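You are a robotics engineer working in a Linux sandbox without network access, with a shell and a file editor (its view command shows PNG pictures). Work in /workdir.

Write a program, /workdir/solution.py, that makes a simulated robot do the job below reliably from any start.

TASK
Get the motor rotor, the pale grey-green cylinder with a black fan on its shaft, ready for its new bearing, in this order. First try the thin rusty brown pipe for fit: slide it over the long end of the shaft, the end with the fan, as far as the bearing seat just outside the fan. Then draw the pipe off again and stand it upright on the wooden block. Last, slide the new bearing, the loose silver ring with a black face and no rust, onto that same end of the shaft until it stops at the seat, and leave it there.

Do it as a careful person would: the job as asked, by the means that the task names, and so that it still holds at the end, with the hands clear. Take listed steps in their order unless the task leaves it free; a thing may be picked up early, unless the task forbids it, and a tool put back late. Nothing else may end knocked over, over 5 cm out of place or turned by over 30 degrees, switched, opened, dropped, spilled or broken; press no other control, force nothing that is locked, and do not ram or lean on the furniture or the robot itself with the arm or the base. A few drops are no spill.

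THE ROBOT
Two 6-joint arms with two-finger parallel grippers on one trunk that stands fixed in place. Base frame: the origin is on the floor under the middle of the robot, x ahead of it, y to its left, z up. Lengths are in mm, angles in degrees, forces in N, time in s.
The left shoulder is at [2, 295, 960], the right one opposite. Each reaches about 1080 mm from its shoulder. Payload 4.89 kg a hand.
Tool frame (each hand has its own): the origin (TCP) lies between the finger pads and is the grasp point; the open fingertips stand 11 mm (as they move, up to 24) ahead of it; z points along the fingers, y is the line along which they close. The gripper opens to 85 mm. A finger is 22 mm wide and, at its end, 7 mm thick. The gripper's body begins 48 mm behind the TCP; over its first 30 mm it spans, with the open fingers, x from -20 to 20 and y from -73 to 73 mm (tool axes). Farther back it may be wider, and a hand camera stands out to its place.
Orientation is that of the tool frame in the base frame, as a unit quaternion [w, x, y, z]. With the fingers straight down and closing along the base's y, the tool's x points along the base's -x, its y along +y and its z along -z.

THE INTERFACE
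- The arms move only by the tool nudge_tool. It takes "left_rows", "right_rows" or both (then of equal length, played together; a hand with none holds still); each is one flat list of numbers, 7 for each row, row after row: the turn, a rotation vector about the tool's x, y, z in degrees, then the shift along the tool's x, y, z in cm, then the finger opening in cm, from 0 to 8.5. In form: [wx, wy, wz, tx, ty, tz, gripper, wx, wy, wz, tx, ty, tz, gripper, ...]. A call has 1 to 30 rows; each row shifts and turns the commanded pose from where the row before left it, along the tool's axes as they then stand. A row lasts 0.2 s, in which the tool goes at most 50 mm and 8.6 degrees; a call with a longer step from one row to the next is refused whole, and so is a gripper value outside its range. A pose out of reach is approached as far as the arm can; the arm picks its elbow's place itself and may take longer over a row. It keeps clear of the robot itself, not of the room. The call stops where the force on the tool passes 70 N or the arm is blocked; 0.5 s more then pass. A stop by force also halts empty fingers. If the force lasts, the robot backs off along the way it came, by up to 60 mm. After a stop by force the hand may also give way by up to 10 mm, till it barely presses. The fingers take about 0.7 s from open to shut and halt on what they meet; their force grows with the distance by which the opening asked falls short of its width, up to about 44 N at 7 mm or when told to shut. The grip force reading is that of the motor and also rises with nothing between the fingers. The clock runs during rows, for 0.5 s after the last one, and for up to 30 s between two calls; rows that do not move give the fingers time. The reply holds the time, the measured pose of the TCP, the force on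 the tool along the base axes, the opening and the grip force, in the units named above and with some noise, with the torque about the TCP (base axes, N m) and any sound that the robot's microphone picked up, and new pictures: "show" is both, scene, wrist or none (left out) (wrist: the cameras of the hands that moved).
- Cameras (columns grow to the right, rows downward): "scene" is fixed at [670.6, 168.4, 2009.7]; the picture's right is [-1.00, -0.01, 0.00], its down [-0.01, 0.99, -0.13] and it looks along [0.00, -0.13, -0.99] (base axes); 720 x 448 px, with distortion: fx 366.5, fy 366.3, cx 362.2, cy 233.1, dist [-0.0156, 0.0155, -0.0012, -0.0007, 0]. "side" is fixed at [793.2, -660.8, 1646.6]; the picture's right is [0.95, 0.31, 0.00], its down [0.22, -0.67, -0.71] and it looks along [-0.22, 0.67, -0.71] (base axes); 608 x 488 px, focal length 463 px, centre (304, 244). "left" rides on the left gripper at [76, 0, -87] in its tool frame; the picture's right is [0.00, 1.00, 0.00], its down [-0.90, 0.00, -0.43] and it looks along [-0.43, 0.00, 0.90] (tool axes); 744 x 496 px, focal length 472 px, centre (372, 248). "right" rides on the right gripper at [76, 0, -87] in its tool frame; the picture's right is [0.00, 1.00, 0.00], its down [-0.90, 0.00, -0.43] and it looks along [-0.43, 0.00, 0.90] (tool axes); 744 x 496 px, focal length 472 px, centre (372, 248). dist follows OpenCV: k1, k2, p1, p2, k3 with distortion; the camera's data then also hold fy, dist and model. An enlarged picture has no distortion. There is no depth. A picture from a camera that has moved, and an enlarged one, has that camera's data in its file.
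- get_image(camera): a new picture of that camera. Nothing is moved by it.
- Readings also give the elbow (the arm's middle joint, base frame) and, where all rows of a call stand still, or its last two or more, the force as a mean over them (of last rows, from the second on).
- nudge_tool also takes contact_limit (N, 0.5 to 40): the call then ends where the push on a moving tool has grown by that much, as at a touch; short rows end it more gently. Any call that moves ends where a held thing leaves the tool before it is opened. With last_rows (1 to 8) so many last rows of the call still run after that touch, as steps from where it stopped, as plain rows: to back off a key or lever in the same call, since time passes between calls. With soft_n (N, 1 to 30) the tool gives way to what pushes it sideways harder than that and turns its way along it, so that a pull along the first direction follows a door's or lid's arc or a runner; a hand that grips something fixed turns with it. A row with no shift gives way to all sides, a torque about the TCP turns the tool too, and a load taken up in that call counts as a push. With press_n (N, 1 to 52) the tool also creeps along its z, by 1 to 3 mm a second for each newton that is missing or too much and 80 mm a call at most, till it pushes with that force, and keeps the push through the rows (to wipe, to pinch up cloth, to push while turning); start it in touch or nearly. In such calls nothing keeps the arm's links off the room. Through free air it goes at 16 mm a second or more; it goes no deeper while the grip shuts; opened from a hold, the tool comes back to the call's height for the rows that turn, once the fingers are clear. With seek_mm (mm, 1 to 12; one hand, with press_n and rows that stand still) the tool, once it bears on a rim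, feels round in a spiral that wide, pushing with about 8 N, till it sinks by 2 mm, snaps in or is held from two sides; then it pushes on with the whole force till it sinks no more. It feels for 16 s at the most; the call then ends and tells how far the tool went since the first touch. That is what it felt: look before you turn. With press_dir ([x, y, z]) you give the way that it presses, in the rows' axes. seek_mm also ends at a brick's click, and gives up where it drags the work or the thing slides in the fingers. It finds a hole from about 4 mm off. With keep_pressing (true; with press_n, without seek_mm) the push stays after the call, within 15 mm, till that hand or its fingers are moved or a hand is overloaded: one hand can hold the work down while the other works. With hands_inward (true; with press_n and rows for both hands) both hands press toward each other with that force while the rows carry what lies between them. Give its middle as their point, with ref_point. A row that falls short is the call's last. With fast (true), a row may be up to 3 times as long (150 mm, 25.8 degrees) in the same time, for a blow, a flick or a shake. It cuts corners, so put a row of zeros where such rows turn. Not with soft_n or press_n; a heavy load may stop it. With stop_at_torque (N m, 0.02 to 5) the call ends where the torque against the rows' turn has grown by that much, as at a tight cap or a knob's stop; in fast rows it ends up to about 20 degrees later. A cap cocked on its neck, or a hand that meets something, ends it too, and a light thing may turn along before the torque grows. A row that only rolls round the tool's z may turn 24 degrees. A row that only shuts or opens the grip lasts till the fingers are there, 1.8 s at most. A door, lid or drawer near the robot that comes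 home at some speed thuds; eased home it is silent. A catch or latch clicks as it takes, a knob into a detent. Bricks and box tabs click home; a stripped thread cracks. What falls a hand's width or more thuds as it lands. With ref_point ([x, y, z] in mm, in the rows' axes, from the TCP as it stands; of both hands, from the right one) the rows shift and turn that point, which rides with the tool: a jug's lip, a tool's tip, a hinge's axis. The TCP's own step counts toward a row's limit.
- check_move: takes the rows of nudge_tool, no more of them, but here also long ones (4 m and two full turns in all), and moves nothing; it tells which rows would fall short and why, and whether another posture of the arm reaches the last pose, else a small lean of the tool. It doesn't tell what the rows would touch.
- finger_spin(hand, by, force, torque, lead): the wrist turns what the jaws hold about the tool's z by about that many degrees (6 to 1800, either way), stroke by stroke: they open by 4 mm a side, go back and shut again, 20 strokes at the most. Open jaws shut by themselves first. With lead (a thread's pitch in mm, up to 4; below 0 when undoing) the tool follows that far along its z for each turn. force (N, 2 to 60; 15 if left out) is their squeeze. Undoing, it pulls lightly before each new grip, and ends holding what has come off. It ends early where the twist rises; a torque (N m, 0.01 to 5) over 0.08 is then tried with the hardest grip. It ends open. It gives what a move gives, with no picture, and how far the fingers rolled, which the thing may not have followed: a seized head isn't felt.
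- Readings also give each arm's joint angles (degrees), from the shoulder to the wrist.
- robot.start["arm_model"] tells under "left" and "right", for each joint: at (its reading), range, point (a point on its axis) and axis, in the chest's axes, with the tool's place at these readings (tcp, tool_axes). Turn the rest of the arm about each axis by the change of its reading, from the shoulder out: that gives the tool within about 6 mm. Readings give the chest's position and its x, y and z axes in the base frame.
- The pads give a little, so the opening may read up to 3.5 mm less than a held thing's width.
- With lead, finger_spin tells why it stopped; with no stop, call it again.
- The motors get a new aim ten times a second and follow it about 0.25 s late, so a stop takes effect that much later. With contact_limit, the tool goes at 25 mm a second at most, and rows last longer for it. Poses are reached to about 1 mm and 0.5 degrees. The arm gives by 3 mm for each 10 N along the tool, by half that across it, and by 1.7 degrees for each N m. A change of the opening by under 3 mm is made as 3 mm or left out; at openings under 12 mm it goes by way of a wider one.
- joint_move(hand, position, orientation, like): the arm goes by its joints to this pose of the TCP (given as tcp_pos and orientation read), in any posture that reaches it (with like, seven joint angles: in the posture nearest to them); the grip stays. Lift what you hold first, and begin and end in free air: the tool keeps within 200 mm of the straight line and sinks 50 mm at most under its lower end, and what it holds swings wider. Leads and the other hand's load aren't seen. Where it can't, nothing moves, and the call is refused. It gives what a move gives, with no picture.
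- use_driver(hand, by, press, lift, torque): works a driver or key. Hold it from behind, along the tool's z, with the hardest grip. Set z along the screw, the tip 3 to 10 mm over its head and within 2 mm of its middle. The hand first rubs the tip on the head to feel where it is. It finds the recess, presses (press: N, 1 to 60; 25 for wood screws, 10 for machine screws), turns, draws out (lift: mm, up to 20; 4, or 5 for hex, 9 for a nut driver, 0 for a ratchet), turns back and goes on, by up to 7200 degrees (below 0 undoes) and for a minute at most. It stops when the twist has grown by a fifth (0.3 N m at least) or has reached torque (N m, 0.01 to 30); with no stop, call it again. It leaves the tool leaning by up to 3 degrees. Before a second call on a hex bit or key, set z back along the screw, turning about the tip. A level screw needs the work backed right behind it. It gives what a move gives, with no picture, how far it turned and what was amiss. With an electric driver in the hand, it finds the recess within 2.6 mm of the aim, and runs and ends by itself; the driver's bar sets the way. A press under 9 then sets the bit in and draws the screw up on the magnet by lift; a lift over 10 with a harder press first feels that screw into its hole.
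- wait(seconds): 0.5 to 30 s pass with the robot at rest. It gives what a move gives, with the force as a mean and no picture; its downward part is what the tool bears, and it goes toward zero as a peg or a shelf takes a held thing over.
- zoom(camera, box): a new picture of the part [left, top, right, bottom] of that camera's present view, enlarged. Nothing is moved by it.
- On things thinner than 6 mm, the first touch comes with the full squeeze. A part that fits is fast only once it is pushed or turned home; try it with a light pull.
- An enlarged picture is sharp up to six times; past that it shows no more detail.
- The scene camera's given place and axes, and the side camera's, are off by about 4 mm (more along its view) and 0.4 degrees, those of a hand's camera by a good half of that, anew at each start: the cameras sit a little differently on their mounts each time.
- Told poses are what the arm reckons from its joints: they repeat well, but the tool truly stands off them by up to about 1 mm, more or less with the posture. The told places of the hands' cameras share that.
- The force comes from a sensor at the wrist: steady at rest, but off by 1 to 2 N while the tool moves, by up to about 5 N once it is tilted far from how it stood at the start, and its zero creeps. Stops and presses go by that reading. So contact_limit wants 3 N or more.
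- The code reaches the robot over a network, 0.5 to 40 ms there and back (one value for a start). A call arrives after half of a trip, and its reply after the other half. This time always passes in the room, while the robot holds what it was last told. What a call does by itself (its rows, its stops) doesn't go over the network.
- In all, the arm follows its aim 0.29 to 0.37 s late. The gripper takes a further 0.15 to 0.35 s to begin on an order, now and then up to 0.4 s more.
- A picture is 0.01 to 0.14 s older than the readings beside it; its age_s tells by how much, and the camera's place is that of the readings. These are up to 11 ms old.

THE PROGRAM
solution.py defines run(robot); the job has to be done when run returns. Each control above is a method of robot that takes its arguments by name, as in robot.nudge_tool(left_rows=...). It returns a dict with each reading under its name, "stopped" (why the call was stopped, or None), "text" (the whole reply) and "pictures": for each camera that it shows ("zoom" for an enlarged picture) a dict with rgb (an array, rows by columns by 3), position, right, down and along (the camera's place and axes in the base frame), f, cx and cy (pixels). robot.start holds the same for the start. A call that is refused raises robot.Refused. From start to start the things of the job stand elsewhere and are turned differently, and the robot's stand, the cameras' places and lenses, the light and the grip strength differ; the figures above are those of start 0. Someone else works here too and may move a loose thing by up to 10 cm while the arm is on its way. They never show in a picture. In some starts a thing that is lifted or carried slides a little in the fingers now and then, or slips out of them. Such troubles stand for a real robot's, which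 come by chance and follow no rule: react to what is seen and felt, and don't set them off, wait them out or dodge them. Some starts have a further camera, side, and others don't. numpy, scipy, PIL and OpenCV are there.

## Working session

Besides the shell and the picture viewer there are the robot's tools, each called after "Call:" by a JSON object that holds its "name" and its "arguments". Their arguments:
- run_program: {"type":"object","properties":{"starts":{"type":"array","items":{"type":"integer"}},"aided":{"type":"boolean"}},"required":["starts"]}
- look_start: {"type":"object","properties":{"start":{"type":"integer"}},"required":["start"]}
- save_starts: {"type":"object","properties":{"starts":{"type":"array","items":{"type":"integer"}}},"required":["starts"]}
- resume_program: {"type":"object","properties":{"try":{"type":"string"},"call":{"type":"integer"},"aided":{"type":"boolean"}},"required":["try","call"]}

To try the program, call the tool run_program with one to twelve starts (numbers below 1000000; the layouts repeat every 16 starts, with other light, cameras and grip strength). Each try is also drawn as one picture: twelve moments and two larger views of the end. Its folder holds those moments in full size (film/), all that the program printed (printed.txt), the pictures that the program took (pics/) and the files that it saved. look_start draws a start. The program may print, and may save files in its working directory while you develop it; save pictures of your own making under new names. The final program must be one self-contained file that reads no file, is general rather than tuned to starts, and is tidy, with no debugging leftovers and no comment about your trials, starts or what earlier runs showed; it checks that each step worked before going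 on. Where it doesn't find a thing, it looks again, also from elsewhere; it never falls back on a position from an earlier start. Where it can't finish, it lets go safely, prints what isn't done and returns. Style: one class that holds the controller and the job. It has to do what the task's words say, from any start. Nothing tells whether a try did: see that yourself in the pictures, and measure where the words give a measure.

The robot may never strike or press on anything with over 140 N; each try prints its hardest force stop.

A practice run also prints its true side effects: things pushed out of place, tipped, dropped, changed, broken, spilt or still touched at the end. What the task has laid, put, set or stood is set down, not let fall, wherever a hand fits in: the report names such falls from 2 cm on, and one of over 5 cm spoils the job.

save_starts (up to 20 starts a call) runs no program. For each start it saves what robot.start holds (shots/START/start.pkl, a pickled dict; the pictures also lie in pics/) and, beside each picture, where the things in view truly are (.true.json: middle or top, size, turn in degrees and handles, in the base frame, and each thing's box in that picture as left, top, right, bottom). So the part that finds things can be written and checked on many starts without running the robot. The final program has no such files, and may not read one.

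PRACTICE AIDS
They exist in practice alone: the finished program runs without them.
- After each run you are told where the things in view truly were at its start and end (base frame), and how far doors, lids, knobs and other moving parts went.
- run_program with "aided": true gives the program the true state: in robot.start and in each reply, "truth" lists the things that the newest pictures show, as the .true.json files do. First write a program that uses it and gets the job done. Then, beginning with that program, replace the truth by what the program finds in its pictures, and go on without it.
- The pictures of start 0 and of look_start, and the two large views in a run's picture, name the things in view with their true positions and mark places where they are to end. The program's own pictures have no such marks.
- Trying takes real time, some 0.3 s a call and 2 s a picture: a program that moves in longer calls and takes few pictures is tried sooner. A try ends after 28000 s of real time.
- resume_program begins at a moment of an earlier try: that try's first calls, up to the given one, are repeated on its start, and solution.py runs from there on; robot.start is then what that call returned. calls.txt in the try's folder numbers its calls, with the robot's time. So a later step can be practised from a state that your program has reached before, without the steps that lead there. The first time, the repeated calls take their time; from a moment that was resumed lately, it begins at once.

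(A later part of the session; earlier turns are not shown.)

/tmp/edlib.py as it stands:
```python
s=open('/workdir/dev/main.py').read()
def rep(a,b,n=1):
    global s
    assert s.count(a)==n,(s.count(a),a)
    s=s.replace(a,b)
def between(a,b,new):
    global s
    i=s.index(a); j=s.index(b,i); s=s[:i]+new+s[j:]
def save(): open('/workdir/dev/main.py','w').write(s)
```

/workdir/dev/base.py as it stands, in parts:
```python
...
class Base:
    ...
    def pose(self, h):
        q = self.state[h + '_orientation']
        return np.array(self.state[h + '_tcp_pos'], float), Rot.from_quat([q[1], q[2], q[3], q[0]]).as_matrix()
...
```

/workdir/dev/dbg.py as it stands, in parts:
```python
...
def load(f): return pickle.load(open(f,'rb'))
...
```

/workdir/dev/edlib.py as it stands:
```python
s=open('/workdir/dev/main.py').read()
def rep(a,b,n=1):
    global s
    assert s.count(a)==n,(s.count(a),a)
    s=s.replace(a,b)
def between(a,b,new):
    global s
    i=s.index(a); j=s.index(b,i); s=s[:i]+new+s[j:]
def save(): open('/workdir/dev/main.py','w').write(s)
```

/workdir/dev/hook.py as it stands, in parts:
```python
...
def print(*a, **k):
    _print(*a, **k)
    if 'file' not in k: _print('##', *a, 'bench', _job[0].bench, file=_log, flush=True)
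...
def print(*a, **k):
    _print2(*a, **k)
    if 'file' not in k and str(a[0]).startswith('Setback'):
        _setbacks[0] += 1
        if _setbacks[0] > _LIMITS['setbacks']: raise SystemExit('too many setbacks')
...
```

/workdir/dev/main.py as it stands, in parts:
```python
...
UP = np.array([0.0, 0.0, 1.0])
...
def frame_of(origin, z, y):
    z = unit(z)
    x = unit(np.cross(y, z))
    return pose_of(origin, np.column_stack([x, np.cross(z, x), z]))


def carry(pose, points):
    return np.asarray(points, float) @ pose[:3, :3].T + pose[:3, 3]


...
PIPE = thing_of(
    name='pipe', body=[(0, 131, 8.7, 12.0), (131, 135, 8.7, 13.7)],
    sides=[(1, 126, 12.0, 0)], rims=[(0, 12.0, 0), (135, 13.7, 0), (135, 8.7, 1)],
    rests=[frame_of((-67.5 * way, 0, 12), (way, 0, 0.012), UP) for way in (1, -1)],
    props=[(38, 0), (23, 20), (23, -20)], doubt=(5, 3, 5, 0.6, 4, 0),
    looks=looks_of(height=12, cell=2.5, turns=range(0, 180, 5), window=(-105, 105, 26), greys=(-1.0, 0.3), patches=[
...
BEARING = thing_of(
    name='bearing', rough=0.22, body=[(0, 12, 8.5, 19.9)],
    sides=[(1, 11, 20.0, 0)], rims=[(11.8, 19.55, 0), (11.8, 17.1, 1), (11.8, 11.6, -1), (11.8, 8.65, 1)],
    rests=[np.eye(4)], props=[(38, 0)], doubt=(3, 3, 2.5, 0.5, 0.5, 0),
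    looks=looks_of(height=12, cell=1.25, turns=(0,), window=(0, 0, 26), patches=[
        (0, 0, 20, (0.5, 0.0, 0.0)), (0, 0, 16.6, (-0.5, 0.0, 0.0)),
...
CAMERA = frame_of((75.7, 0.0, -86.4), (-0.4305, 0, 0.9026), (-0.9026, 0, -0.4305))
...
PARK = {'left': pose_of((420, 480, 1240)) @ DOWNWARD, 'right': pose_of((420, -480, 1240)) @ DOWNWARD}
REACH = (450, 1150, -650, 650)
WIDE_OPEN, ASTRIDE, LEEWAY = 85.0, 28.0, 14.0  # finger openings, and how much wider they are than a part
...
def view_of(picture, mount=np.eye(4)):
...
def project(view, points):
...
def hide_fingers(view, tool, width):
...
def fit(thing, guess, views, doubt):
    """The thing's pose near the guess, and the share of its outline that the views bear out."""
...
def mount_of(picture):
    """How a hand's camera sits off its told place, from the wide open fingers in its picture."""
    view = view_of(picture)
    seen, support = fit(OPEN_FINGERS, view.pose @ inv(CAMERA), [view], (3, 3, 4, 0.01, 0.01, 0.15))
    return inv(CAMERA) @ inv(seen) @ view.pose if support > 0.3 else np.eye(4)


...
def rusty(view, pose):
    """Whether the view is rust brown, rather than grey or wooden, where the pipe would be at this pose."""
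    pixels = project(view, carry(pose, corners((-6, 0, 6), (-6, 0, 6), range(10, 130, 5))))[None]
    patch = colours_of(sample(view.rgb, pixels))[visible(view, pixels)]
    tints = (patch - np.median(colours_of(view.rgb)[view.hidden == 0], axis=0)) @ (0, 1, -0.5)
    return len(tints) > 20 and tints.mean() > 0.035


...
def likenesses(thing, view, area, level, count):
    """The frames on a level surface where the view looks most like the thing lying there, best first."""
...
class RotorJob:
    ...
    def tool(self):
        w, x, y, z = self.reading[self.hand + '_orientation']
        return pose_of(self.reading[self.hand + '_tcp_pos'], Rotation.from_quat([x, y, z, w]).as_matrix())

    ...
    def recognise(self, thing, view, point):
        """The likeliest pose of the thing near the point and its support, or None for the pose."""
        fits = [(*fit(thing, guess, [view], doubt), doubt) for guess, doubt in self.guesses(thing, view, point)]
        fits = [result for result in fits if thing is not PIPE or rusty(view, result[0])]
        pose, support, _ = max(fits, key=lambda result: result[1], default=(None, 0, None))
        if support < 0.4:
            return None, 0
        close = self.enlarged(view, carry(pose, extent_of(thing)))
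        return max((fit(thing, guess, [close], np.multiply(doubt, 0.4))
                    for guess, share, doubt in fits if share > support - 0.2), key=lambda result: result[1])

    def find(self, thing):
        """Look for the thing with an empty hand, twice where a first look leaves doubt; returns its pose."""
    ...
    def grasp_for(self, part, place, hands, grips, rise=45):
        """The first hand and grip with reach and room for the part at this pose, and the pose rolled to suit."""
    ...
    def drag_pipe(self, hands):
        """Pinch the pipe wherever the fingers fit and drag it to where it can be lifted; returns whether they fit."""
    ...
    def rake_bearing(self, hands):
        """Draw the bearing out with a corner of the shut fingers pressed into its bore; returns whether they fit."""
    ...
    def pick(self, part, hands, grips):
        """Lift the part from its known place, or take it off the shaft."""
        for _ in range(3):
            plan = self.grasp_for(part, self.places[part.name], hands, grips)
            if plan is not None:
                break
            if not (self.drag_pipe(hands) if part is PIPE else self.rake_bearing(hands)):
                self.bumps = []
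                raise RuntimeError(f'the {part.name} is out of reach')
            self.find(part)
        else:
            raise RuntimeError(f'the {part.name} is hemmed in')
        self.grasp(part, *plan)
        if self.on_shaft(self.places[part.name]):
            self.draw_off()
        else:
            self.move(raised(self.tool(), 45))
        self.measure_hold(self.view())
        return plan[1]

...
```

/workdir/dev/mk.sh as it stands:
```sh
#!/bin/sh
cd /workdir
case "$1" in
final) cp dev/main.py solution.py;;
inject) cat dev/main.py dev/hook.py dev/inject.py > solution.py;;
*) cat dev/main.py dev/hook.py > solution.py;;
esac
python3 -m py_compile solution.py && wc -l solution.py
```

View /tmp/m.png

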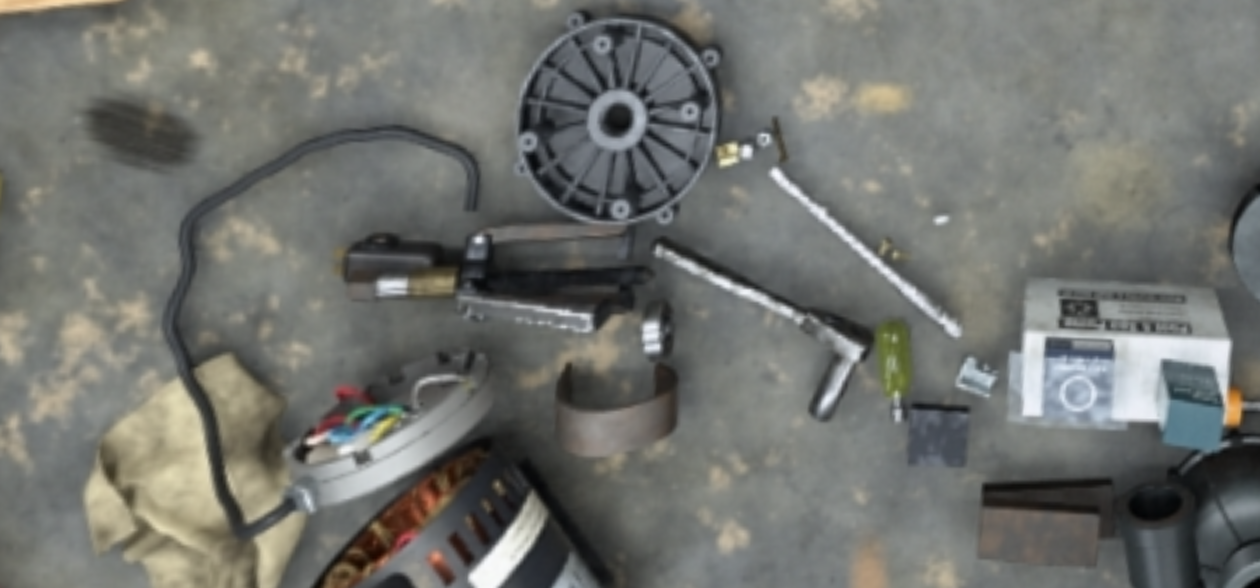

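```bash
cd /workdir/dev; cat > e3.py <<'EOF'
from edlib import *
rep("REACH = (450, 1150, -650, 650)","REACH = (450, 1080, -650, 650)  # from x, to x, from y, to y")
rep('''        fits = [result for result in fits if thing is not PIPE or rusty(view, result[0])]
''','''        fits = [(pose, share, doubt) for pose, share, doubt in fits
                if pose[0, 3] < REACH[1] and (thing is not PIPE or rusty(view, pose))]
''')
rep('''        for _ in range(3):
            plan = self.grasp_for(part, self.places[part.name], hands, grips)
            if plan is not None:
                break
            if not (self.drag_pipe(hands) if part is PIPE else self.rake_bearing(hands)):
                self.bumps = []
                raise RuntimeError(f'the {part.name} is out of reach')
            self.find(part)
        else:
            raise RuntimeError(f'the {part.name} is hemmed in')
''','''        for drags_left in (3, 2, 1, 0):
            plan = self.grasp_for(part, self.places[part.name], hands, grips)
            if plan is not None:
                break
            if not drags_left or not (self.drag_pipe(hands) if part is PIPE else self.rake_bearing(hands)):
                self.bumps = []
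                raise RuntimeError(f'the {part.name} is out of reach')
            self.find(part)
''')
save()
EOF
python3 e3.py; awk 'length>120' main.py; cp main.py main_v7.py
cat > t35.py <<'EOF'
# bench height and first leads with the new REACH
import sys; sys.path.insert(0,'.')
from main import *
import pickle,json
for n in range(0,56,3):
    st=pickle.load(open(f'/workdir/shots/{n}/start.pkl','rb'))
    t=json.load(open(f'/workdir/shots/{n}/pics/000_scene.true.json')); t=t if isinstance(t,list) else t.get('things',t)
    d={x['name']:np.array(x.get('centre') or x.get('top'),float) for x in t}
    v=view_of(st['pictures']['scene'])
    if 'new bearing' in d: print(n,[int(norm(f[:2,3]-d['new bearing'][:2])) for f in likenesses(BEARING,v,REACH,860,3)],end='; ')
EOF
OMP_NUM_THREADS=1 python3 t35.py; ./mk.sh final; OMP_NUM_THREADS=1 python3 kin.py 0 8 | cut -c1-150
```

```text
0 [4, 640, 436]; 3 [11, 532, 474]; 6 [9, 454, 335]; 9 [10, 507, 376]; 12 [4, 882, 633]; 15 [10, 507, 439]; 18 [6, 949, 742]; 21 [1]; 24 [3, 795, 540]; 27 [2, 423, 542]; 30 [1, 568, 152]; 33 [4, 533, 187]; 36 [1, 487]; 39 [8, 417, 528]; 42 [14, 489, 469]; 45 [4, 688, 635]; 48 [7, 690, 588]; 51 [12, 479]; 54 [9]; 1255 solution.py
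0 ok t=142 pr n=107 high=43 top=93 from=[696.   1.] | bl n=56 high=0 top=45 from=[799. 443.] | br n=57 high=40 top=110 from=[715. -57.] []
8 ok t=140 pr n=87 high=24 top=93 from=[746. -49.] | bl n=64 high=0 top=45 from=[784. 487.] | br n=53 high=35 top=111 from=[ 765. -107.] []
```

Call:
{"name": "run_program", "arguments": {"starts": [100,101,102,103,104,105,106,107,108,109,110,111]}}

```text
start 100: the program ran to its end; ended at 465 s after 216 calls; force stops 0; side effects: none; picture: runs/022_start100/film.png
truly, at the start (base frame, mm): steel drift pipe middle [696.0, -117.0, 873.0], turned 0.0 degrees; front bearing seat top [840.0, -235.0, 922.0], turned -90.0 degrees; hardwood block top [740.0, -350.0, 898.0], turned -90.0 degrees; new bearing middle [671.0, 242.0, 866.0], turned 107.0 degrees; hardwood block middle [740.0, -350.0, 879.0], turned -90.0 degrees; motor rotor middle [840.0, -145.0, 907.0], turned -90.0 degrees
truly, at the end (base frame, mm): steel drift pipe middle [732.0, -351.0, 965.0], turned 147.0 degrees; front bearing seat top [840.0, -235.0, 922.0], turned -90.0 degrees; hardwood block top [740.0, -350.0, 898.0], turned -90.0 degrees; new bearing middle [840.0, -241.0, 923.0], turned 5.0 degrees
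truly, parts that move: upper puller jaw turns from -6 (shut) to 28 (open) degrees: 21 at the start, 21 to 21 on the way, 21 at the end; front puller jaw turns from -6 (shut) to 28 (open) degrees: -0.3 at the start, -0.3 to -0.3 on the way, -0.3 at the end; puller spindle slides from -60 (shut) to 2 (open) mm: 0 at the start, 0 to 0 on the way, 0 at the end; new bearing inner race turns from 0 (shut) to 360 (open) degrees: 0 at the start, -0.1 to 0.1 on the way, 0.1 at the end; puller screw turns from -14400 (shut) to 480 (open) degrees: -0 at the start, -0 to -0 on the way, -0 at the end
Done: surveying the bench.
Setback: the pipe has left the fingers.
Setback: the pipe has left the fingers.
Done: trying the pipe on the shaft.
Done: standing the pipe on the block.
Setback: the bearing has left the fingers.
Setback: the bearing has left the fingers.
Setback: the bearing has left the fingers.
Done: sliding the bearing to its seat.
Done: seeing that the pipe still stands.

start 101: the program ran to its end; ended at 325 s after 144 calls; force stops 0; side effects: none; picture: runs/022_start101/film.png
truly, at the start (base frame, mm): steel drift pipe middle [746.0, -17.0, 873.0], turned 0.0 degrees; front bearing seat top [890.0, -135.0, 922.0], turned -90.0 degrees; hardwood block top [790.0, -250.0, 898.0], turned -90.0 degrees; new bearing middle [785.0, 459.0, 866.0], turned -164.0 degrees; hardwood block middle [790.0, -250.0, 879.0], turned -90.0 degrees
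truly, at the end (base frame, mm): steel drift pipe middle [783.0, -252.0, 965.0], turned -21.0 degrees; front bearing seat top [890.0, -135.0, 922.0], turned -90.0 degrees; hardwood block top [790.0, -250.0, 898.0], turned -90.0 degrees; new bearing middle [890.0, -141.0, 923.0], turned 178.0 degrees
truly, parts that move: upper puller jaw turns from -6 (shut) to 28 (open) degrees: 21 at the start, 21 to 21 on the way, 21 at the end; front puller jaw turns from -6 (shut) to 28 (open) degrees: -0.3 at the start, -0.3 to -0.3 on the way, -0.3 at the end; puller spindle slides from -60 (shut) to 2 (open) mm: 0 at the start, 0 to 0 on the way, 0 at the end; ratchet lever turns from -25 (shut) to 25 (open) degrees: -25 at the start, -25 to -25 on the way, -25 at the end; puller screw turns from -14400 (shut) to 480 (open) degrees: -0 at the start, -0 to -0 on the way, -0 at the end; new bearing inner race turns from 0 (shut) to 360 (open) degrees: 0 at the start, 0 to 1.2 on the way, 1.2 at the end
Done: surveying the bench.
Done: trying the pipe on the shaft.
Done: standing the pipe on the block.
Setback: the bearing is not seen where it should be.
Done: sliding the bearing to its seat.
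Done: seeing that the pipe still stands.

start 102: the program ran to its end; ended at 285 s after 136 calls; force stops 0; side effects: none; picture: runs/022_start102/film.png
truly, at the start (base frame, mm): steel drift pipe middle [696.0, -117.0, 873.0], turned 0.0 degrees; front bearing seat top [840.0, -235.0, 922.0], turned -90.0 degrees; hardwood block top [740.0, -350.0, 898.0], turned -90.0 degrees; new bearing middle [735.0, 225.0, 866.0], turned 4.0 degrees; hardwood block middle [740.0, -350.0, 879.0], turned -90.0 degrees
truly, at the end (base frame, mm): steel drift pipe middle [731.0, -351.0, 965.0], turned -36.0 degrees; front bearing seat top [840.0, -235.0, 922.0], turned -90.0 degrees; hardwood block top [740.0, -350.0, 898.0], turned -90.0 degrees; new bearing middle [840.0, -242.0, 922.0], turned -59.0 degrees
truly, parts that move: upper puller jaw turns from -6 (shut) to 28 (open) degrees: 21 at the start, 21 to 21 on the way, 21 at the end; front puller jaw turns from -6 (shut) to 28 (open) degrees: -0.3 at the start, -0.3 to -0.3 on the way, -0.3 at the end; puller spindle slides from -60 (shut) to 2 (open) mm: 0 at the start, 0 to 0 on the way, 0 at the end; new bearing inner race turns from 0 (shut) to 360 (open) degrees: 0 at the start, -1.2 to 0.1 on the way, -1 at the end; puller screw turns from -14400 (shut) to 480 (open) degrees: -0 at the start, -0 to -0 on the way, -0 at the end
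Done: surveying the bench.
Done: trying the pipe on the shaft.
Done: standing the pipe on the block.
Done: sliding the bearing to its seat.
Done: seeing that the pipe still stands.

start 103: the program ran to its end; ended at 382 s after 175 calls; force stops 0; side effects: none; picture: runs/022_start103/film.png
truly, at the start (base frame, mm): steel drift pipe middle [646.0, -67.0, 873.0], turned 0.0 degrees; front bearing seat top [790.0, -185.0, 922.0], turned -90.0 degrees; hardwood block top [690.0, -300.0, 898.0], turned -90.0 degrees; new bearing middle [664.0, 268.0, 866.0], turned 21.0 degrees; hardwood block middle [690.0, -300.0, 879.0], turned -90.0 degrees; motor rotor middle [790.0, -95.0, 907.0], turned -90.0 degrees
truly, at the end (base frame, mm): steel drift pipe middle [683.0, -302.0, 965.0], turned 113.0 degrees; front bearing seat top [790.0, -185.0, 922.0], turned -90.0 degrees; hardwood block top [690.0, -300.0, 898.0], turned -90.0 degrees; new bearing middle [790.0, -191.0, 923.0], turned -20.0 degrees
truly, parts that move: upper puller jaw turns from -6 (shut) to 28 (open) degrees: 21 at the start, 21 to 21 on the way, 21 at the end; front puller jaw turns from -6 (shut) to 28 (open) degrees: -0.3 at the start, -0.3 to -0.3 on the way, -0.3 at the end; new bearing inner race turns from 0 (shut) to 360 (open) degrees: 0 at the start, -0.3 to 0 on the way, -0.2 at the end; puller spindle slides from -60 (shut) to 2 (open) mm: 0 at the start, 0 to 0 on the way, 0 at the end; puller screw turns from -14400 (shut) to 480 (open) degrees: -0 at the start, -0 to -0 on the way, -0 at the end; repair kit box lid turns from 0 (shut) to 150 (open) degrees: -0 at the start, -0 to -0 on the way, -0 at the end; bearing box lid turns from 0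 (shut) to 150 (open) degrees: -0 at the start, -0 to -0 on the way, -0 at the end
Done: surveying the bench.
Done: trying the pipe on the shaft.
Done: standing the pipe on the block.
Setback: the bearing is not seen where it should be.
Setback: the bearing has left the fingers.
Setback: the bearing has left the fingers.
Done: sliding the bearing to its seat.
Done: seeing that the pipe still stands.

start 104: the program ran to its end; ended at 339 s after 154 calls; force stops 0; side effects: none; picture: runs/022_start104/film.png
truly, at the start (base frame, mm): steel drift pipe middle [746.0, -117.0, 873.0], turned 0.0 degrees; front bearing seat top [890.0, -235.0, 922.0], turned -90.0 degrees; hardwood block top [790.0, -350.0, 898.0], turned -90.0 degrees; new bearing middle [784.0, 487.0, 866.0], turned 144.0 degrees
truly, at the end (base frame, mm): steel drift pipe middle [782.0, -351.0, 965.0], turned -36.0 degrees; front bearing seat top [890.0, -235.0, 922.0], turned -90.0 degrees; hardwood block top [790.0, -350.0, 898.0], turned -90.0 degrees; new bearing middle [890.0, -241.0, 923.0], turned 162.0 degrees
truly, parts that move: upper puller jaw turns from -6 (shut) to 28 (open) degrees: 21 at the start, 21 to 21 on the way, 21 at the end; front puller jaw turns from -6 (shut) to 28 (open) degrees: -0.3 at the start, -0.3 to -0.3 on the way, -0.3 at the end; puller spindle slides from -60 (shut) to 2 (open) mm: 0 at the start, 0 to 0 on the way, 0 at the end; puller screw turns from -14400 (shut) to 480 (open) degrees: -0 at the start, -0 to -0 on the way, -0 at the end; new bearing inner race turns from 0 (shut) to 360 (open) degrees: 0 at the start, -0.1 to 1.6 on the way, 0.1 at the end
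Done: surveying the bench.
Done: trying the pipe on the shaft.
Done: standing the pipe on the block.
Setback: the fingers did not get round the bearing.
Done: sliding the bearing to its seat.
Done: seeing that the pipe still stands.

start 105: the program ran to its end; ended at 320 s after 150 calls; force stops 0; side effects: none; picture: runs/022_start105/film.png
truly, at the start (base frame, mm): steel drift pipe middle [696.0, -67.0, 873.0], turned 0.0 degrees; front bearing seat top [840.0, -185.0, 922.0], turned -90.0 degrees; hardwood block top [740.0, -300.0, 898.0], turned -90.0 degrees; new bearing middle [698.0, 314.0, 866.0], turned -1.0 degrees; new bearing inner race middle [698.0, 314.0, 866.0], turned to 0.0 degrees (shut 0.0, open 360.0)
truly, at the end (base frame, mm): steel drift pipe middle [732.0, -301.0, 965.0], turned 113.0 degrees; front bearing seat top [840.0, -185.0, 922.0], turned -90.0 degrees; hardwood block top [740.0, -300.0, 898.0], turned -90.0 degrees; new bearing middle [840.0, -191.0, 923.0], turned -5.0 degrees
truly, parts that move: new bearing inner race turns from 0 (shut) to 360 (open) degrees: 0 at the start, 0 to 2.2 on the way, 2.2 at the end; upper puller jaw turns from -6 (shut) to 28 (open) degrees: 21 at the start, 21 to 21 on the way, 21 at the end; front puller jaw turns from -6 (shut) to 28 (open) degrees: -0.3 at the start, -0.3 to -0.3 on the way, -0.3 at the end; puller spindle slides from -60 (shut) to 2 (open) mm: 0 at the start, 0 to 0 on the way, 0 at the end; puller screw turns from -14400 (shut) to 480 (open) degrees: -0 at the start, -0 to -0 on the way, -0 at the end
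Done: surveying the bench.
Done: trying the pipe on the shaft.
Done: standing the pipe on the block.
Setback: the bearing has left the fingers.
Done: sliding the bearing to its seat.
Done: seeing that the pipe still stands.

start 106: the program ran to its end; ended at 279 s after 132 calls; force stops 0; side effects: none; picture: runs/022_start106/film.png
truly, at the start (base frame, mm): steel drift pipe middle [696.0, -17.0, 873.0], turned 0.0 degrees; front bearing seat top [840.0, -135.0, 922.0], turned -90.0 degrees; hardwood block top [740.0, -250.0, 898.0], turned -90.0 degrees; new bearing middle [702.0, 365.0, 866.0], turned -58.0 degrees
truly, at the end (base frame, mm): steel drift pipe middle [732.0, -251.0, 965.0], turned 113.0 degrees; front bearing seat top [840.0, -135.0, 922.0], turned -90.0 degrees; hardwood block top [740.0, -250.0, 898.0], turned -90.0 degrees; new bearing middle [840.0, -142.0, 922.0], turned -131.0 degrees
truly, parts that move: upper puller jaw turns from -6 (shut) to 28 (open) degrees: 21 at the start, 21 to 21 on the way, 21 at the end; front puller jaw turns from -6 (shut) to 28 (open) degrees: -0.3 at the start, -0.3 to -0.3 on the way, -0.3 at the end; puller spindle slides from -60 (shut) to 2 (open) mm: 0 at the start, 0 to 0 on the way, 0 at the end; new bearing inner race turns from 0 (shut) to 360 (open) degrees: 0 at the start, -5.6 to 0 on the way, -3.5 at the end; puller screw turns from -14400 (shut) to 480 (open) degrees: -0 at the start, -0 to -0 on the way, -0 at the end
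Done: surveying the bench.
Done: trying the pipe on the shaft.
Done: standing the pipe on the block.
Done: sliding the bearing to its seat.
Done: seeing that the pipe still stands.

start 107: the program ran to its end; ended at 385 s after 173 calls; force stops 0; side effects: none; picture: runs/022_start107/film.png
truly, at the start (base frame, mm): steel drift pipe middle [696.0, -67.0, 873.0], turned 0.0 degrees; front bearing seat top [840.0, -185.0, 922.0], turned -90.0 degrees; hardwood block top [740.0, -300.0, 898.0], turned -90.0 degrees; new bearing middle [866.0, 291.0, 866.0], turned 74.0 degrees
truly, at the end (base frame, mm): steel drift pipe middle [731.0, -300.0, 965.0], turned 114.0 degrees; front bearing seat top [840.0, -185.0, 922.0], turned -90.0 degrees; hardwood block top [740.0, -300.0, 898.0], turned -90.0 degrees; new bearing middle [840.0, -192.0, 923.0], turned 1.0 degrees
truly, parts that move: upper puller jaw turns from -6 (shut) to 28 (open) degrees: 21 at the start, 21 to 21 on the way, 21 at the end; front puller jaw turns from -6 (shut) to 28 (open) degrees: -0.3 at the start, -0.3 to -0.3 on the way, -0.3 at the end; new bearing inner race turns from 0 (shut) to 360 (open) degrees: 0 at the start, -0.9 to 0.6 on the way, 0.6 at the end; puller screw turns from -14400 (shut) to 480 (open) degrees: -0 at the start, -0 to -0 on the way, -0 at the end; puller spindle slides from -60 (shut) to 2 (open) mm: 0 at the start, 0 to 0 on the way, 0 at the end; rear puller jaw turns from -6 (shut) to 28 (open) degrees: -0 at the start, -0 to -0 on the way, -0 at the end; shaft seal box lid turns from 0 (shut) to 150 (open) degrees: -0 at the start, -0 to -0 on the way, -0 at the end; repair kit box lid turns from 0 (shut) to 150 (open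) degrees: -0 at the start, -0 to -0 on the way, -0 at the end
Done: surveying the bench.
Done: trying the pipe on the shaft.
Done: standing the pipe on the block.
Setback: the bearing is not seen where it should be.
Done: sliding the bearing to its seat.
Done: seeing that the pipe still stands.

start 108: the program ran to its end; ended at 282 s after 131 calls; force stops 0; side effects: none; picture: runs/022_start108/film.png
truly, at the start (base frame, mm): steel drift pipe middle [696.0, -117.0, 873.0], turned 0.0 degrees; front bearing seat top [840.0, -235.0, 922.0], turned -90.0 degrees; hardwood block top [740.0, -350.0, 898.0], turned -90.0 degrees; new bearing middle [830.0, 326.0, 866.0], turned -57.0 degrees
truly, at the end (base frame, mm): steel drift pipe middle [729.0, -353.0, 965.0], turned -36.0 degrees; front bearing seat top [840.0, -235.0, 922.0], turned -90.0 degrees; hardwood block top [740.0, -350.0, 898.0], turned -90.0 degrees; new bearing middle [840.0, -242.0, 922.0], turned -167.0 degrees
truly, parts that move: upper puller jaw turns from -6 (shut) to 28 (open) degrees: 21 at the start, 21 to 21 on the way, 21 at the end; front puller jaw turns from -6 (shut) to 28 (open) degrees: -0.3 at the start, -0.3 to -0.3 on the way, -0.3 at the end; puller spindle slides from -60 (shut) to 2 (open) mm: 0 at the start, 0 to 0 on the way, 0 at the end; puller screw turns from -14400 (shut) to 480 (open) degrees: -0 at the start, -0 to -0 on the way, -0 at the end; new bearing inner race turns from 0 (shut) to 360 (open) degrees: 0 at the start, 0 to 0.6 on the way, 0.6 at the end; repair kit box lid turns from 0 (shut) to 150 (open) degrees: -0 at the start, -0 to -0 on the way, -0 at the end; bearing box lid turns from 0 (shut) to 150 (open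) degrees: -0 at the start, -0 to -0 on the way, -0 at the end
Done: surveying the bench.
Done: trying the pipe on the shaft.
Done: standing the pipe on the block.
Done: sliding the bearing to its seat.
Done: seeing that the pipe still stands.

start 109: the program ran to its end; ended at 349 s after 157 calls; force stops 0; side effects: none; picture: runs/022_start109/film.png
truly, at the start (base frame, mm): steel drift pipe middle [696.0, -67.0, 873.0], turned 0.0 degrees; front bearing seat top [840.0, -185.0, 922.0], turned -90.0 degrees; hardwood block top [740.0, -300.0, 898.0], turned -90.0 degrees; new bearing middle [784.0, 430.0, 866.0], turned -27.0 degrees
truly, at the end (base frame, mm): steel drift pipe middle [730.0, -302.0, 965.0], turned 113.0 degrees; front bearing seat top [840.0, -185.0, 922.0], turned -90.0 degrees; hardwood block top [740.0, -300.0, 898.0], turned -90.0 degrees; new bearing middle [840.0, -192.0, 922.0], turned -129.0 degrees
truly, parts that move: upper puller jaw turns from -6 (shut) to 28 (open) degrees: 21 at the start, 21 to 21 on the way, 21 at the end; front puller jaw turns from -6 (shut) to 28 (open) degrees: -0.3 at the start, -0.3 to -0.3 on the way, -0.3 at the end; puller spindle slides from -60 (shut) to 2 (open) mm: 0 at the start, 0 to 0 on the way, 0 at the end; rear puller jaw turns from -6 (shut) to 28 (open) degrees: -0 at the start, -0 to -0 on the way, -0 at the end; new bearing inner race turns from 0 (shut) to 360 (open) degrees: 0 at the start, -1.2 to 0 on the way, -0.6 at the end; puller screw turns from -14400 (shut) to 480 (open) degrees: -0 at the start, -0 to -0 on the way, -0 at the end; shaft seal box lid turns from 0 (shut) to 150 (open) degrees: -0 at the start, -0 to -0 on the way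, -0 at the end; repair kit box lid turns from 0 (shut) to 150 (open) degrees: -0 at the start, -0 to -0 on the way, -0 at the end
Done: surveying the bench.
Done: trying the pipe on the shaft.
Done: standing the pipe on the block.
Setback: the fingers did not get round the bearing.
Done: sliding the bearing to its seat.
Done: seeing that the pipe still stands.

start 110: the program ran to its end; ended at 283 s after 132 calls; force stops 0; side effects: none; picture: runs/022_start110/film.png
truly, at the start (base frame, mm): steel drift pipe middle [696.0, -67.0, 873.0], turned 0.0 degrees; front bearing seat top [840.0, -185.0, 922.0], turned -90.0 degrees; hardwood block top [740.0, -300.0, 898.0], turned -90.0 degrees; new bearing middle [942.0, 399.0, 866.0], turned 159.0 degrees
truly, at the end (base frame, mm): steel drift pipe middle [731.0, -302.0, 965.0], turned 114.0 degrees; front bearing seat top [840.0, -185.0, 922.0], turned -90.0 degrees; hardwood block top [740.0, -300.0, 898.0], turned -90.0 degrees; new bearing middle [840.0, -191.0, 923.0], turned 38.0 degrees
truly, parts that move: upper puller jaw turns from -6 (shut) to 28 (open) degrees: 21 at the start, 21 to 21 on the way, 21 at the end; front puller jaw turns from -6 (shut) to 28 (open) degrees: -0.3 at the start, -0.3 to -0.3 on the way, -0.3 at the end; puller spindle slides from -60 (shut) to 2 (open) mm: 0 at the start, 0 to 0 on the way, 0 at the end; puller screw turns from -14400 (shut) to 480 (open) degrees: -0 at the start, -0 to -0 on the way, -0 at the end; new bearing inner race turns from 0 (shut) to 360 (open) degrees: 0 at the start, -2.5 to 0 on the way, -2.5 at the end; shaft seal box lid turns from 0 (shut) to 150 (open) degrees: -0 at the start, -0 to -0 on the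 way, -0 at the end; repair kit box lid turns from 0 (shut) to 150 (open) degrees: -0 at the start, -0 to -0 on the way, -0 at the end; bearing box lid turns from 0 (shut) to 150 (open) degrees: -0 at the start, -0 to -0 on the way, -0 at the end
Done: surveying the bench.
Done: trying the pipe on the shaft.
Done: standing the pipe on the block.
Done: sliding the bearing to its seat.
Done: seeing that the pipe still stands.

start 111: the program ran to its end; ended at 428 s after 191 calls; force stops 0; side effects: none; picture: runs/022_start111/film.png
truly, at the start (base frame, mm): steel drift pipe middle [696.0, -67.0, 873.0], turned 0.0 degrees; front bearing seat top [840.0, -185.0, 922.0], turned -90.0 degrees; hardwood block top [740.0, -300.0, 898.0], turned -90.0 degrees; new bearing middle [896.0, 281.0, 866.0], turned -46.0 degrees; hardwood block middle [740.0, -300.0, 879.0], turned -90.0 degrees
truly, at the end (base frame, mm): steel drift pipe middle [730.0, -301.0, 965.0], turned 113.0 degrees; front bearing seat top [840.0, -185.0, 922.0], turned -90.0 degrees; hardwood block top [740.0, -300.0, 898.0], turned -90.0 degrees; new bearing middle [840.0, -191.0, 923.0], turned -173.0 degrees
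truly, parts that move: upper puller jaw turns from -6 (shut) to 28 (open) degrees: 21 at the start, 21 to 21 on the way, 21 at the end; front puller jaw turns from -6 (shut) to 28 (open) degrees: -0.3 at the start, -0.3 to -0.3 on the way, -0.3 at the end; new bearing inner race turns from 0 (shut) to 360 (open) degrees: 0 at the start, -1.7 to 0.1 on the way, -1.7 at the end; puller screw turns from -14400 (shut) to 480 (open) degrees: -0 at the start, -0 to -0 on the way, -0 at the end; repair kit box lid turns from 0 (shut) to 150 (open) degrees: -0 at the start, -0 to -0 on the way, -0 at the end; bearing box lid turns from 0 (shut) to 150 (open) degrees: -0 at the start, -0 to -0 on the way, -0 at the end; puller spindle slides from -60 (shut) to 2 (open) mm: 0 at the start, 0 to 0 on the way, 0 at the end
Done: surveying the bench.
Done: trying the pipe on the shaft.
Done: standing the pipe on the block.
Setback: the bearing is not seen where it should be.
Setback: the bearing has left the fingers.
Setback: the bearing has left the fingers.
Setback: the bearing has left the fingers.
Done: sliding the bearing to its seat.
Done: seeing that the pipe still stands.
```

View /workdir/runs/022_start100/film.png

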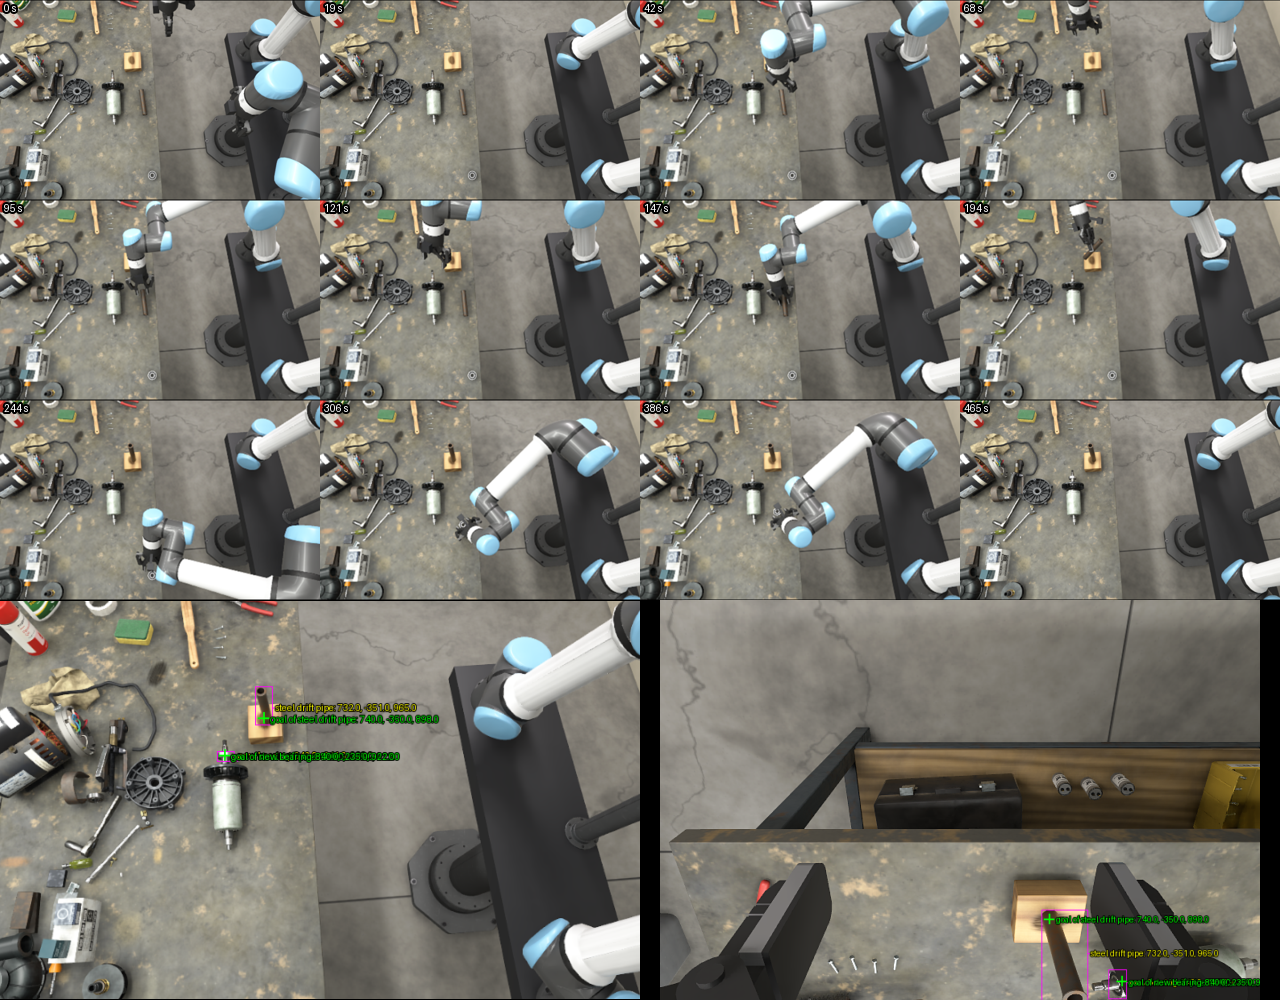

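```bash
cd /workdir/runs; sed -n 1,3p 022_start102/calls.txt | cut -c1-220; sed -n 38,56p 022_start102/calls.txt | cut -c1-120; ls 022_start102/pics | grep png | tr '\n' ' '; cat 022_start102/pics/$(ls 022_start102/pics | grep right.json | sed -n 8p)
```

```text
1 5.0 s nudge_tool
2 6.9 s nudge_tool
3 8.0 s wait
38 75.4 s zoom
39 77.1 s nudge_tool
40 79.6 s nudge_tool
41 81.8 s nudge_tool
42 82.9 s nudge_tool
43 84.0 s wait
44 84.1 s get_image
45 85.8 s nudge_tool
46 88.9 s nudge_tool
47 91.0 s nudge_tool
48 93.1 s nudge_tool
49 94.3 s nudge_tool
50 95.5 s wait
51 95.5 s get_image
52 100.5 s nudge_tool
53 106.6 s nudge_tool
54 107.8 s wait
55 107.8 s get_image
56 109.6 s nudge_tool
000_left.png 000_right.png 000_scene.png 000_side.png 005_right.png 009_right.png 012_scene.png 016_right.png 017_zoom.png 021_right.png 022_zoom.png 027_right.png 028_zoom.png 032_right.png 042_right.png 049_right.png 050_zoom.png 057_right.png 066_right.png 072_right.png 081_right.png 085_right.png 086_zoom.png 092_left.png 093_zoom.png 097_left.png 106_left.png 107_scene.png 112_left.png 124_right.png 133_right.png 139_right.png 140_zoom.png 158_right.png 161_right.png 162_zoom.png 166_right.png 167_zoom.png {"position": [707.6, -235.2, 969.7], "right": [-0.9956, -0.093, -0.0001], "down": [-0.0535, 0.5715, 0.8189], "along": [-0.0761, 0.8153, -0.5739], "f": 472.5, "cx": 372.0, "cy": 248.0, "age_s": 0.023}
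```

```bash
cd /workdir/dev; cat > chk.py <<'EOF'
# usage: chk.py RUN : pipe's deepest place against the true seat, from the program's own pictures
import sys,glob,json,re; sys.path.insert(0,'/workdir/dev')
from main import *
from PIL import Image
def pic(f):
    d=json.load(open(f[:-4]+'.json')); d['rgb']=np.array(Image.open(f).convert('RGB')); return d
tiles=[]
for run in sorted(glob.glob(f'/workdir/runs/{sys.argv[1]}_start*'),key=lambda r:int(r.split('start')[1])):
    n=int(run.split('start')[1])
    t=json.load(open(f'/workdir/shots/{n%16}/pics/000_scene.true.json')); t=t if isinstance(t,list) else t.get('things',t)
    seat=[x for x in t if x['name']=='front bearing seat'][0]; seat=np.array(seat.get('top') or seat['centre'])
    rotor=frame_of(seat,(0,-.9866,.1633),UP); mount=mount_of(pic(run+'/pics/000_right.png')); best=None
    for f in sorted(glob.glob(run+'/pics/*_right.png')):
        v=view_of(pic(f),mount); tool=v.pose@inv(CAMERA); g=tool@PIPE.grips[0]; m=carry(inv(rotor),g[:3,3])
        if norm(m[:2])<8 and abs(m[2])<20 and g[:3,2]@rotor[:3,2]>0.99:
            hide_fingers(v,tool,24); p,s=fit(PIPE,g,[v],np.multiply(PIPE.play,(1,3,3,3,1,1))); m=carry(inv(rotor),p[:3,3])
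            if best is None or m[2]<best[0][2]: best=(m,s,v)
    if best is None: print(n,'NO PICTURE'); continue
    m,s,v=best; print(n,'mouth-seat',m.round(1),'support %.2f'%s)
    u,w=project(v,seat).round().astype(int); im=cv2.copyMakeBorder(v.rgb.astype(np.uint8)[...,::-1],80,80,80,80,0)[w+20:w+140,u:u+160]
    im=cv2.resize(im,None,fx=2,fy=2,interpolation=cv2.INTER_CUBIC); cv2.putText(im,str(n),(4,18),0,0.6,(0,255,255),2); cv2.drawMarker(im,(160,120),(0,255,0),0,10); tiles.append(im)
while len(tiles)%4: tiles.append(tiles[0]*0)
cv2.imwrite('/tmp/m.png',np.vstack([np.hstack(tiles[i:i+4]) for i in range(0,len(tiles),4)]))
EOF
OMP_NUM_THREADS=1 python3 chk.py 022
```

```text
100 mouth-seat [  0.3  -0.5 -10.6] support 0.75
101 mouth-seat [ 0.6 -0.3 -9.9] support 0.81
102 mouth-seat [-0.   0.7  2.2] support 0.74
103 mouth-seat [0.5 0.  1.7] support 0.73
104 mouth-seat [ -1.6  -0.5 -10.7] support 0.85
105 mouth-seat [0.2 1.2 1.8] support 0.69
106 mouth-seat [0.9 0.5 1. ] support 0.74
107 mouth-seat [  0.2   0.2 -11.2] support 0.71
108 mouth-seat [  0.4  -1.  -11.2] support 0.73
109 mouth-seat [ 0.6 -0.6 -9.7] support 0.83
110 mouth-seat [ -0.   -0.3 -11.2] support 0.84
111 mouth-seat [ -1.   -0.4 -11. ] support 0.74
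```

View /tmp/m.png

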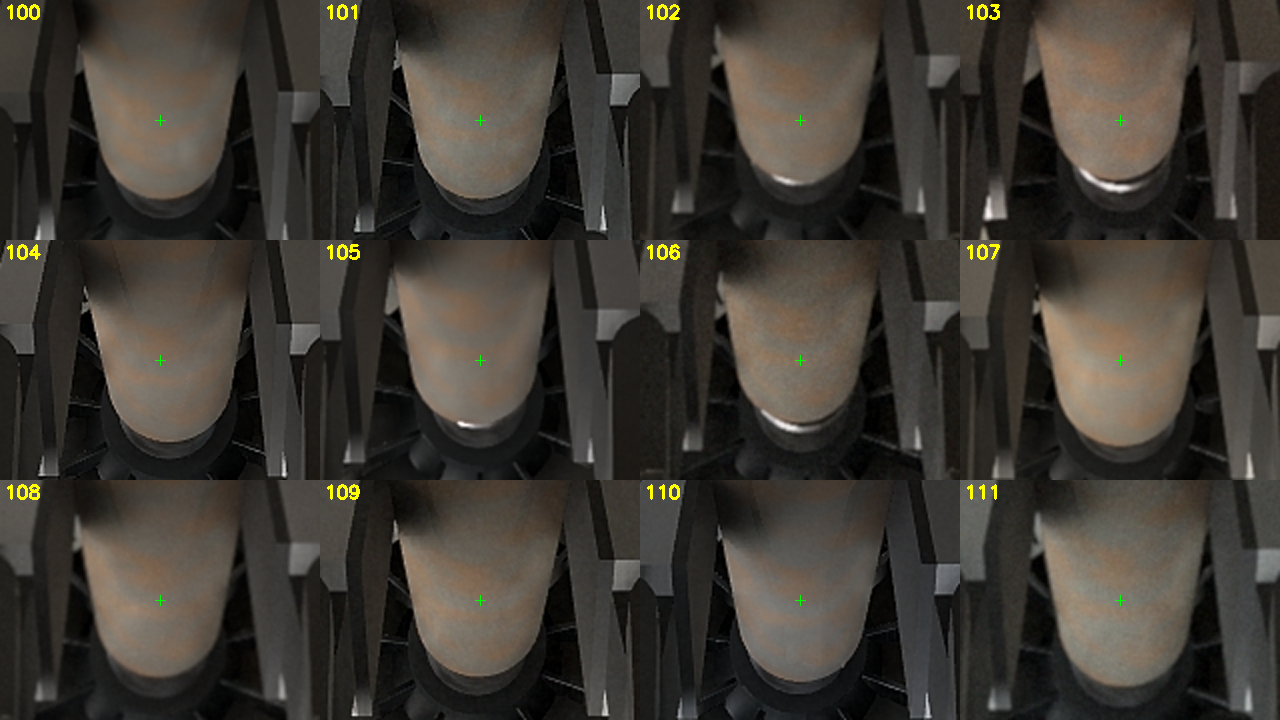

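```bash
cd /workdir/runs; for r in 020_start3[2-9] 020_start4* 019_start1* 019_start2[0-4]; do awk -v r=$r '/slide_home<slide_on/ && !d {l=$0; n++} /Done: trying/ {d=1} END {sub(/.*F=/,"F=",l); sub(/ q=[^]]*]/,"",l); print r, n, substr(l,1,70)}' $r/log.txt; done; grep -n "pass_step\|slide_home" 020_start39/log.txt | head -12 | sed 's/follow<//; s/ q=[^]]*]//; s/ at \[[^]]*\]//; s/STOP.*/STOP/' | cut -c1-140
```

```text
020_start32  
020_start33  
020_start34  
020_start35  
020_start38  
020_start39  
020_start40  
020_start41  
020_start43  
020_start46  
019_start17  
019_start18  
019_start19  
019_start20  
019_start21  
019_start22  
019_start23  
019_start24  
51:  75.6 r move<pass_step<slide_on n=1 F=[0.0, 0.4, -2.8] w=24.1 mouth [ 0.42 -0.8  59.56] 
52:  78.2 r feel<slide<pass_step n=10 F=[-0.3, 0.1, -2.0] w=24.1 mouth [-0.13  1.59 36.78] 
53:  81.5 r feel<slide<pass_step n=13 F=[0.2, 0.4, -2.4] w=24.1 mouth [-0.28 -0.04 21.97] 
54:  83.5 r feel<slide<slide_home n=7 F=[0.5, 0.6, -2.6] w=24.1 mouth [-0.04 -0.1   6.21] 
55:  87.7 r feel<slide<slide_home n=22 F=[0.2, -0.1, -3.5] w=24.1 mouth [  0.26   0.4  -11.79] STOP
56:  88.8 r feel<slide<slide_home n=7 F=[-0.3, -0.8, -2.0] w=24.1 mouth [ -0.04   0.24 -11.75] STOP
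```

```bash
cd /workdir/runs; for r in 020_start* 019_start* 018_start*; do awk -v r=$r '/pass_step/ && /mouth/ && !d {p++} /slide_home/ && !d {l=$0; n++} /Done: trying/ {d=1} END {sub(/.*F=/,"F=",l); sub(/ q=[^]]*]/,"",l); sub(/STOP.*/,"",l); gsub(/  */," ",l); if (n) print substr(r,10), p, n, substr(l,1,70)}' $r/log.txt; done | awk '{z=$NF; if (z+0>-6) print; else deep++} END {print "deep", deep}'
```

```text
38 3 3 F=[1.6, -2.1, -1.6] w=24.1 mouth [0.11 1.09 0.42] 
40 3 3 F=[-1.0, -1.4, -2.8] w=24.0 mouth [ 1.33 0.17 -0.27] 
43 6 3 F=[0.1, -4.1, -0.1] w=24.2 mouth [1.91 0.25 0.84] 
18 3 3 F=[0.5, -2.7, -2.3] w=24.1 mouth [-0.11 -0.96 0.7 ] 
19 3 3 F=[-0.3, -1.8, -3.7] w=24.1 mouth [ 0.63 0.35 -0.15] 
24 3 3 F=[-0.5, 0.0, -3.1] w=24.1 mouth [-0.71 0.57 -0.59] 
26 3 3 F=[-1.0, -1.2, -1.2] w=24.1 mouth [ 0.39 -0.13 -12.4 ] 
2 3 4 F=[0.5, -1.4, -1.5] w=24.1 mouth [ -0.45 0.01 -11.7 ] 
9 3 3 F=[0.4, 0.0, -2.8] w=24.1 mouth [ 0.41 -0.29 0.19] 
deep 21
```

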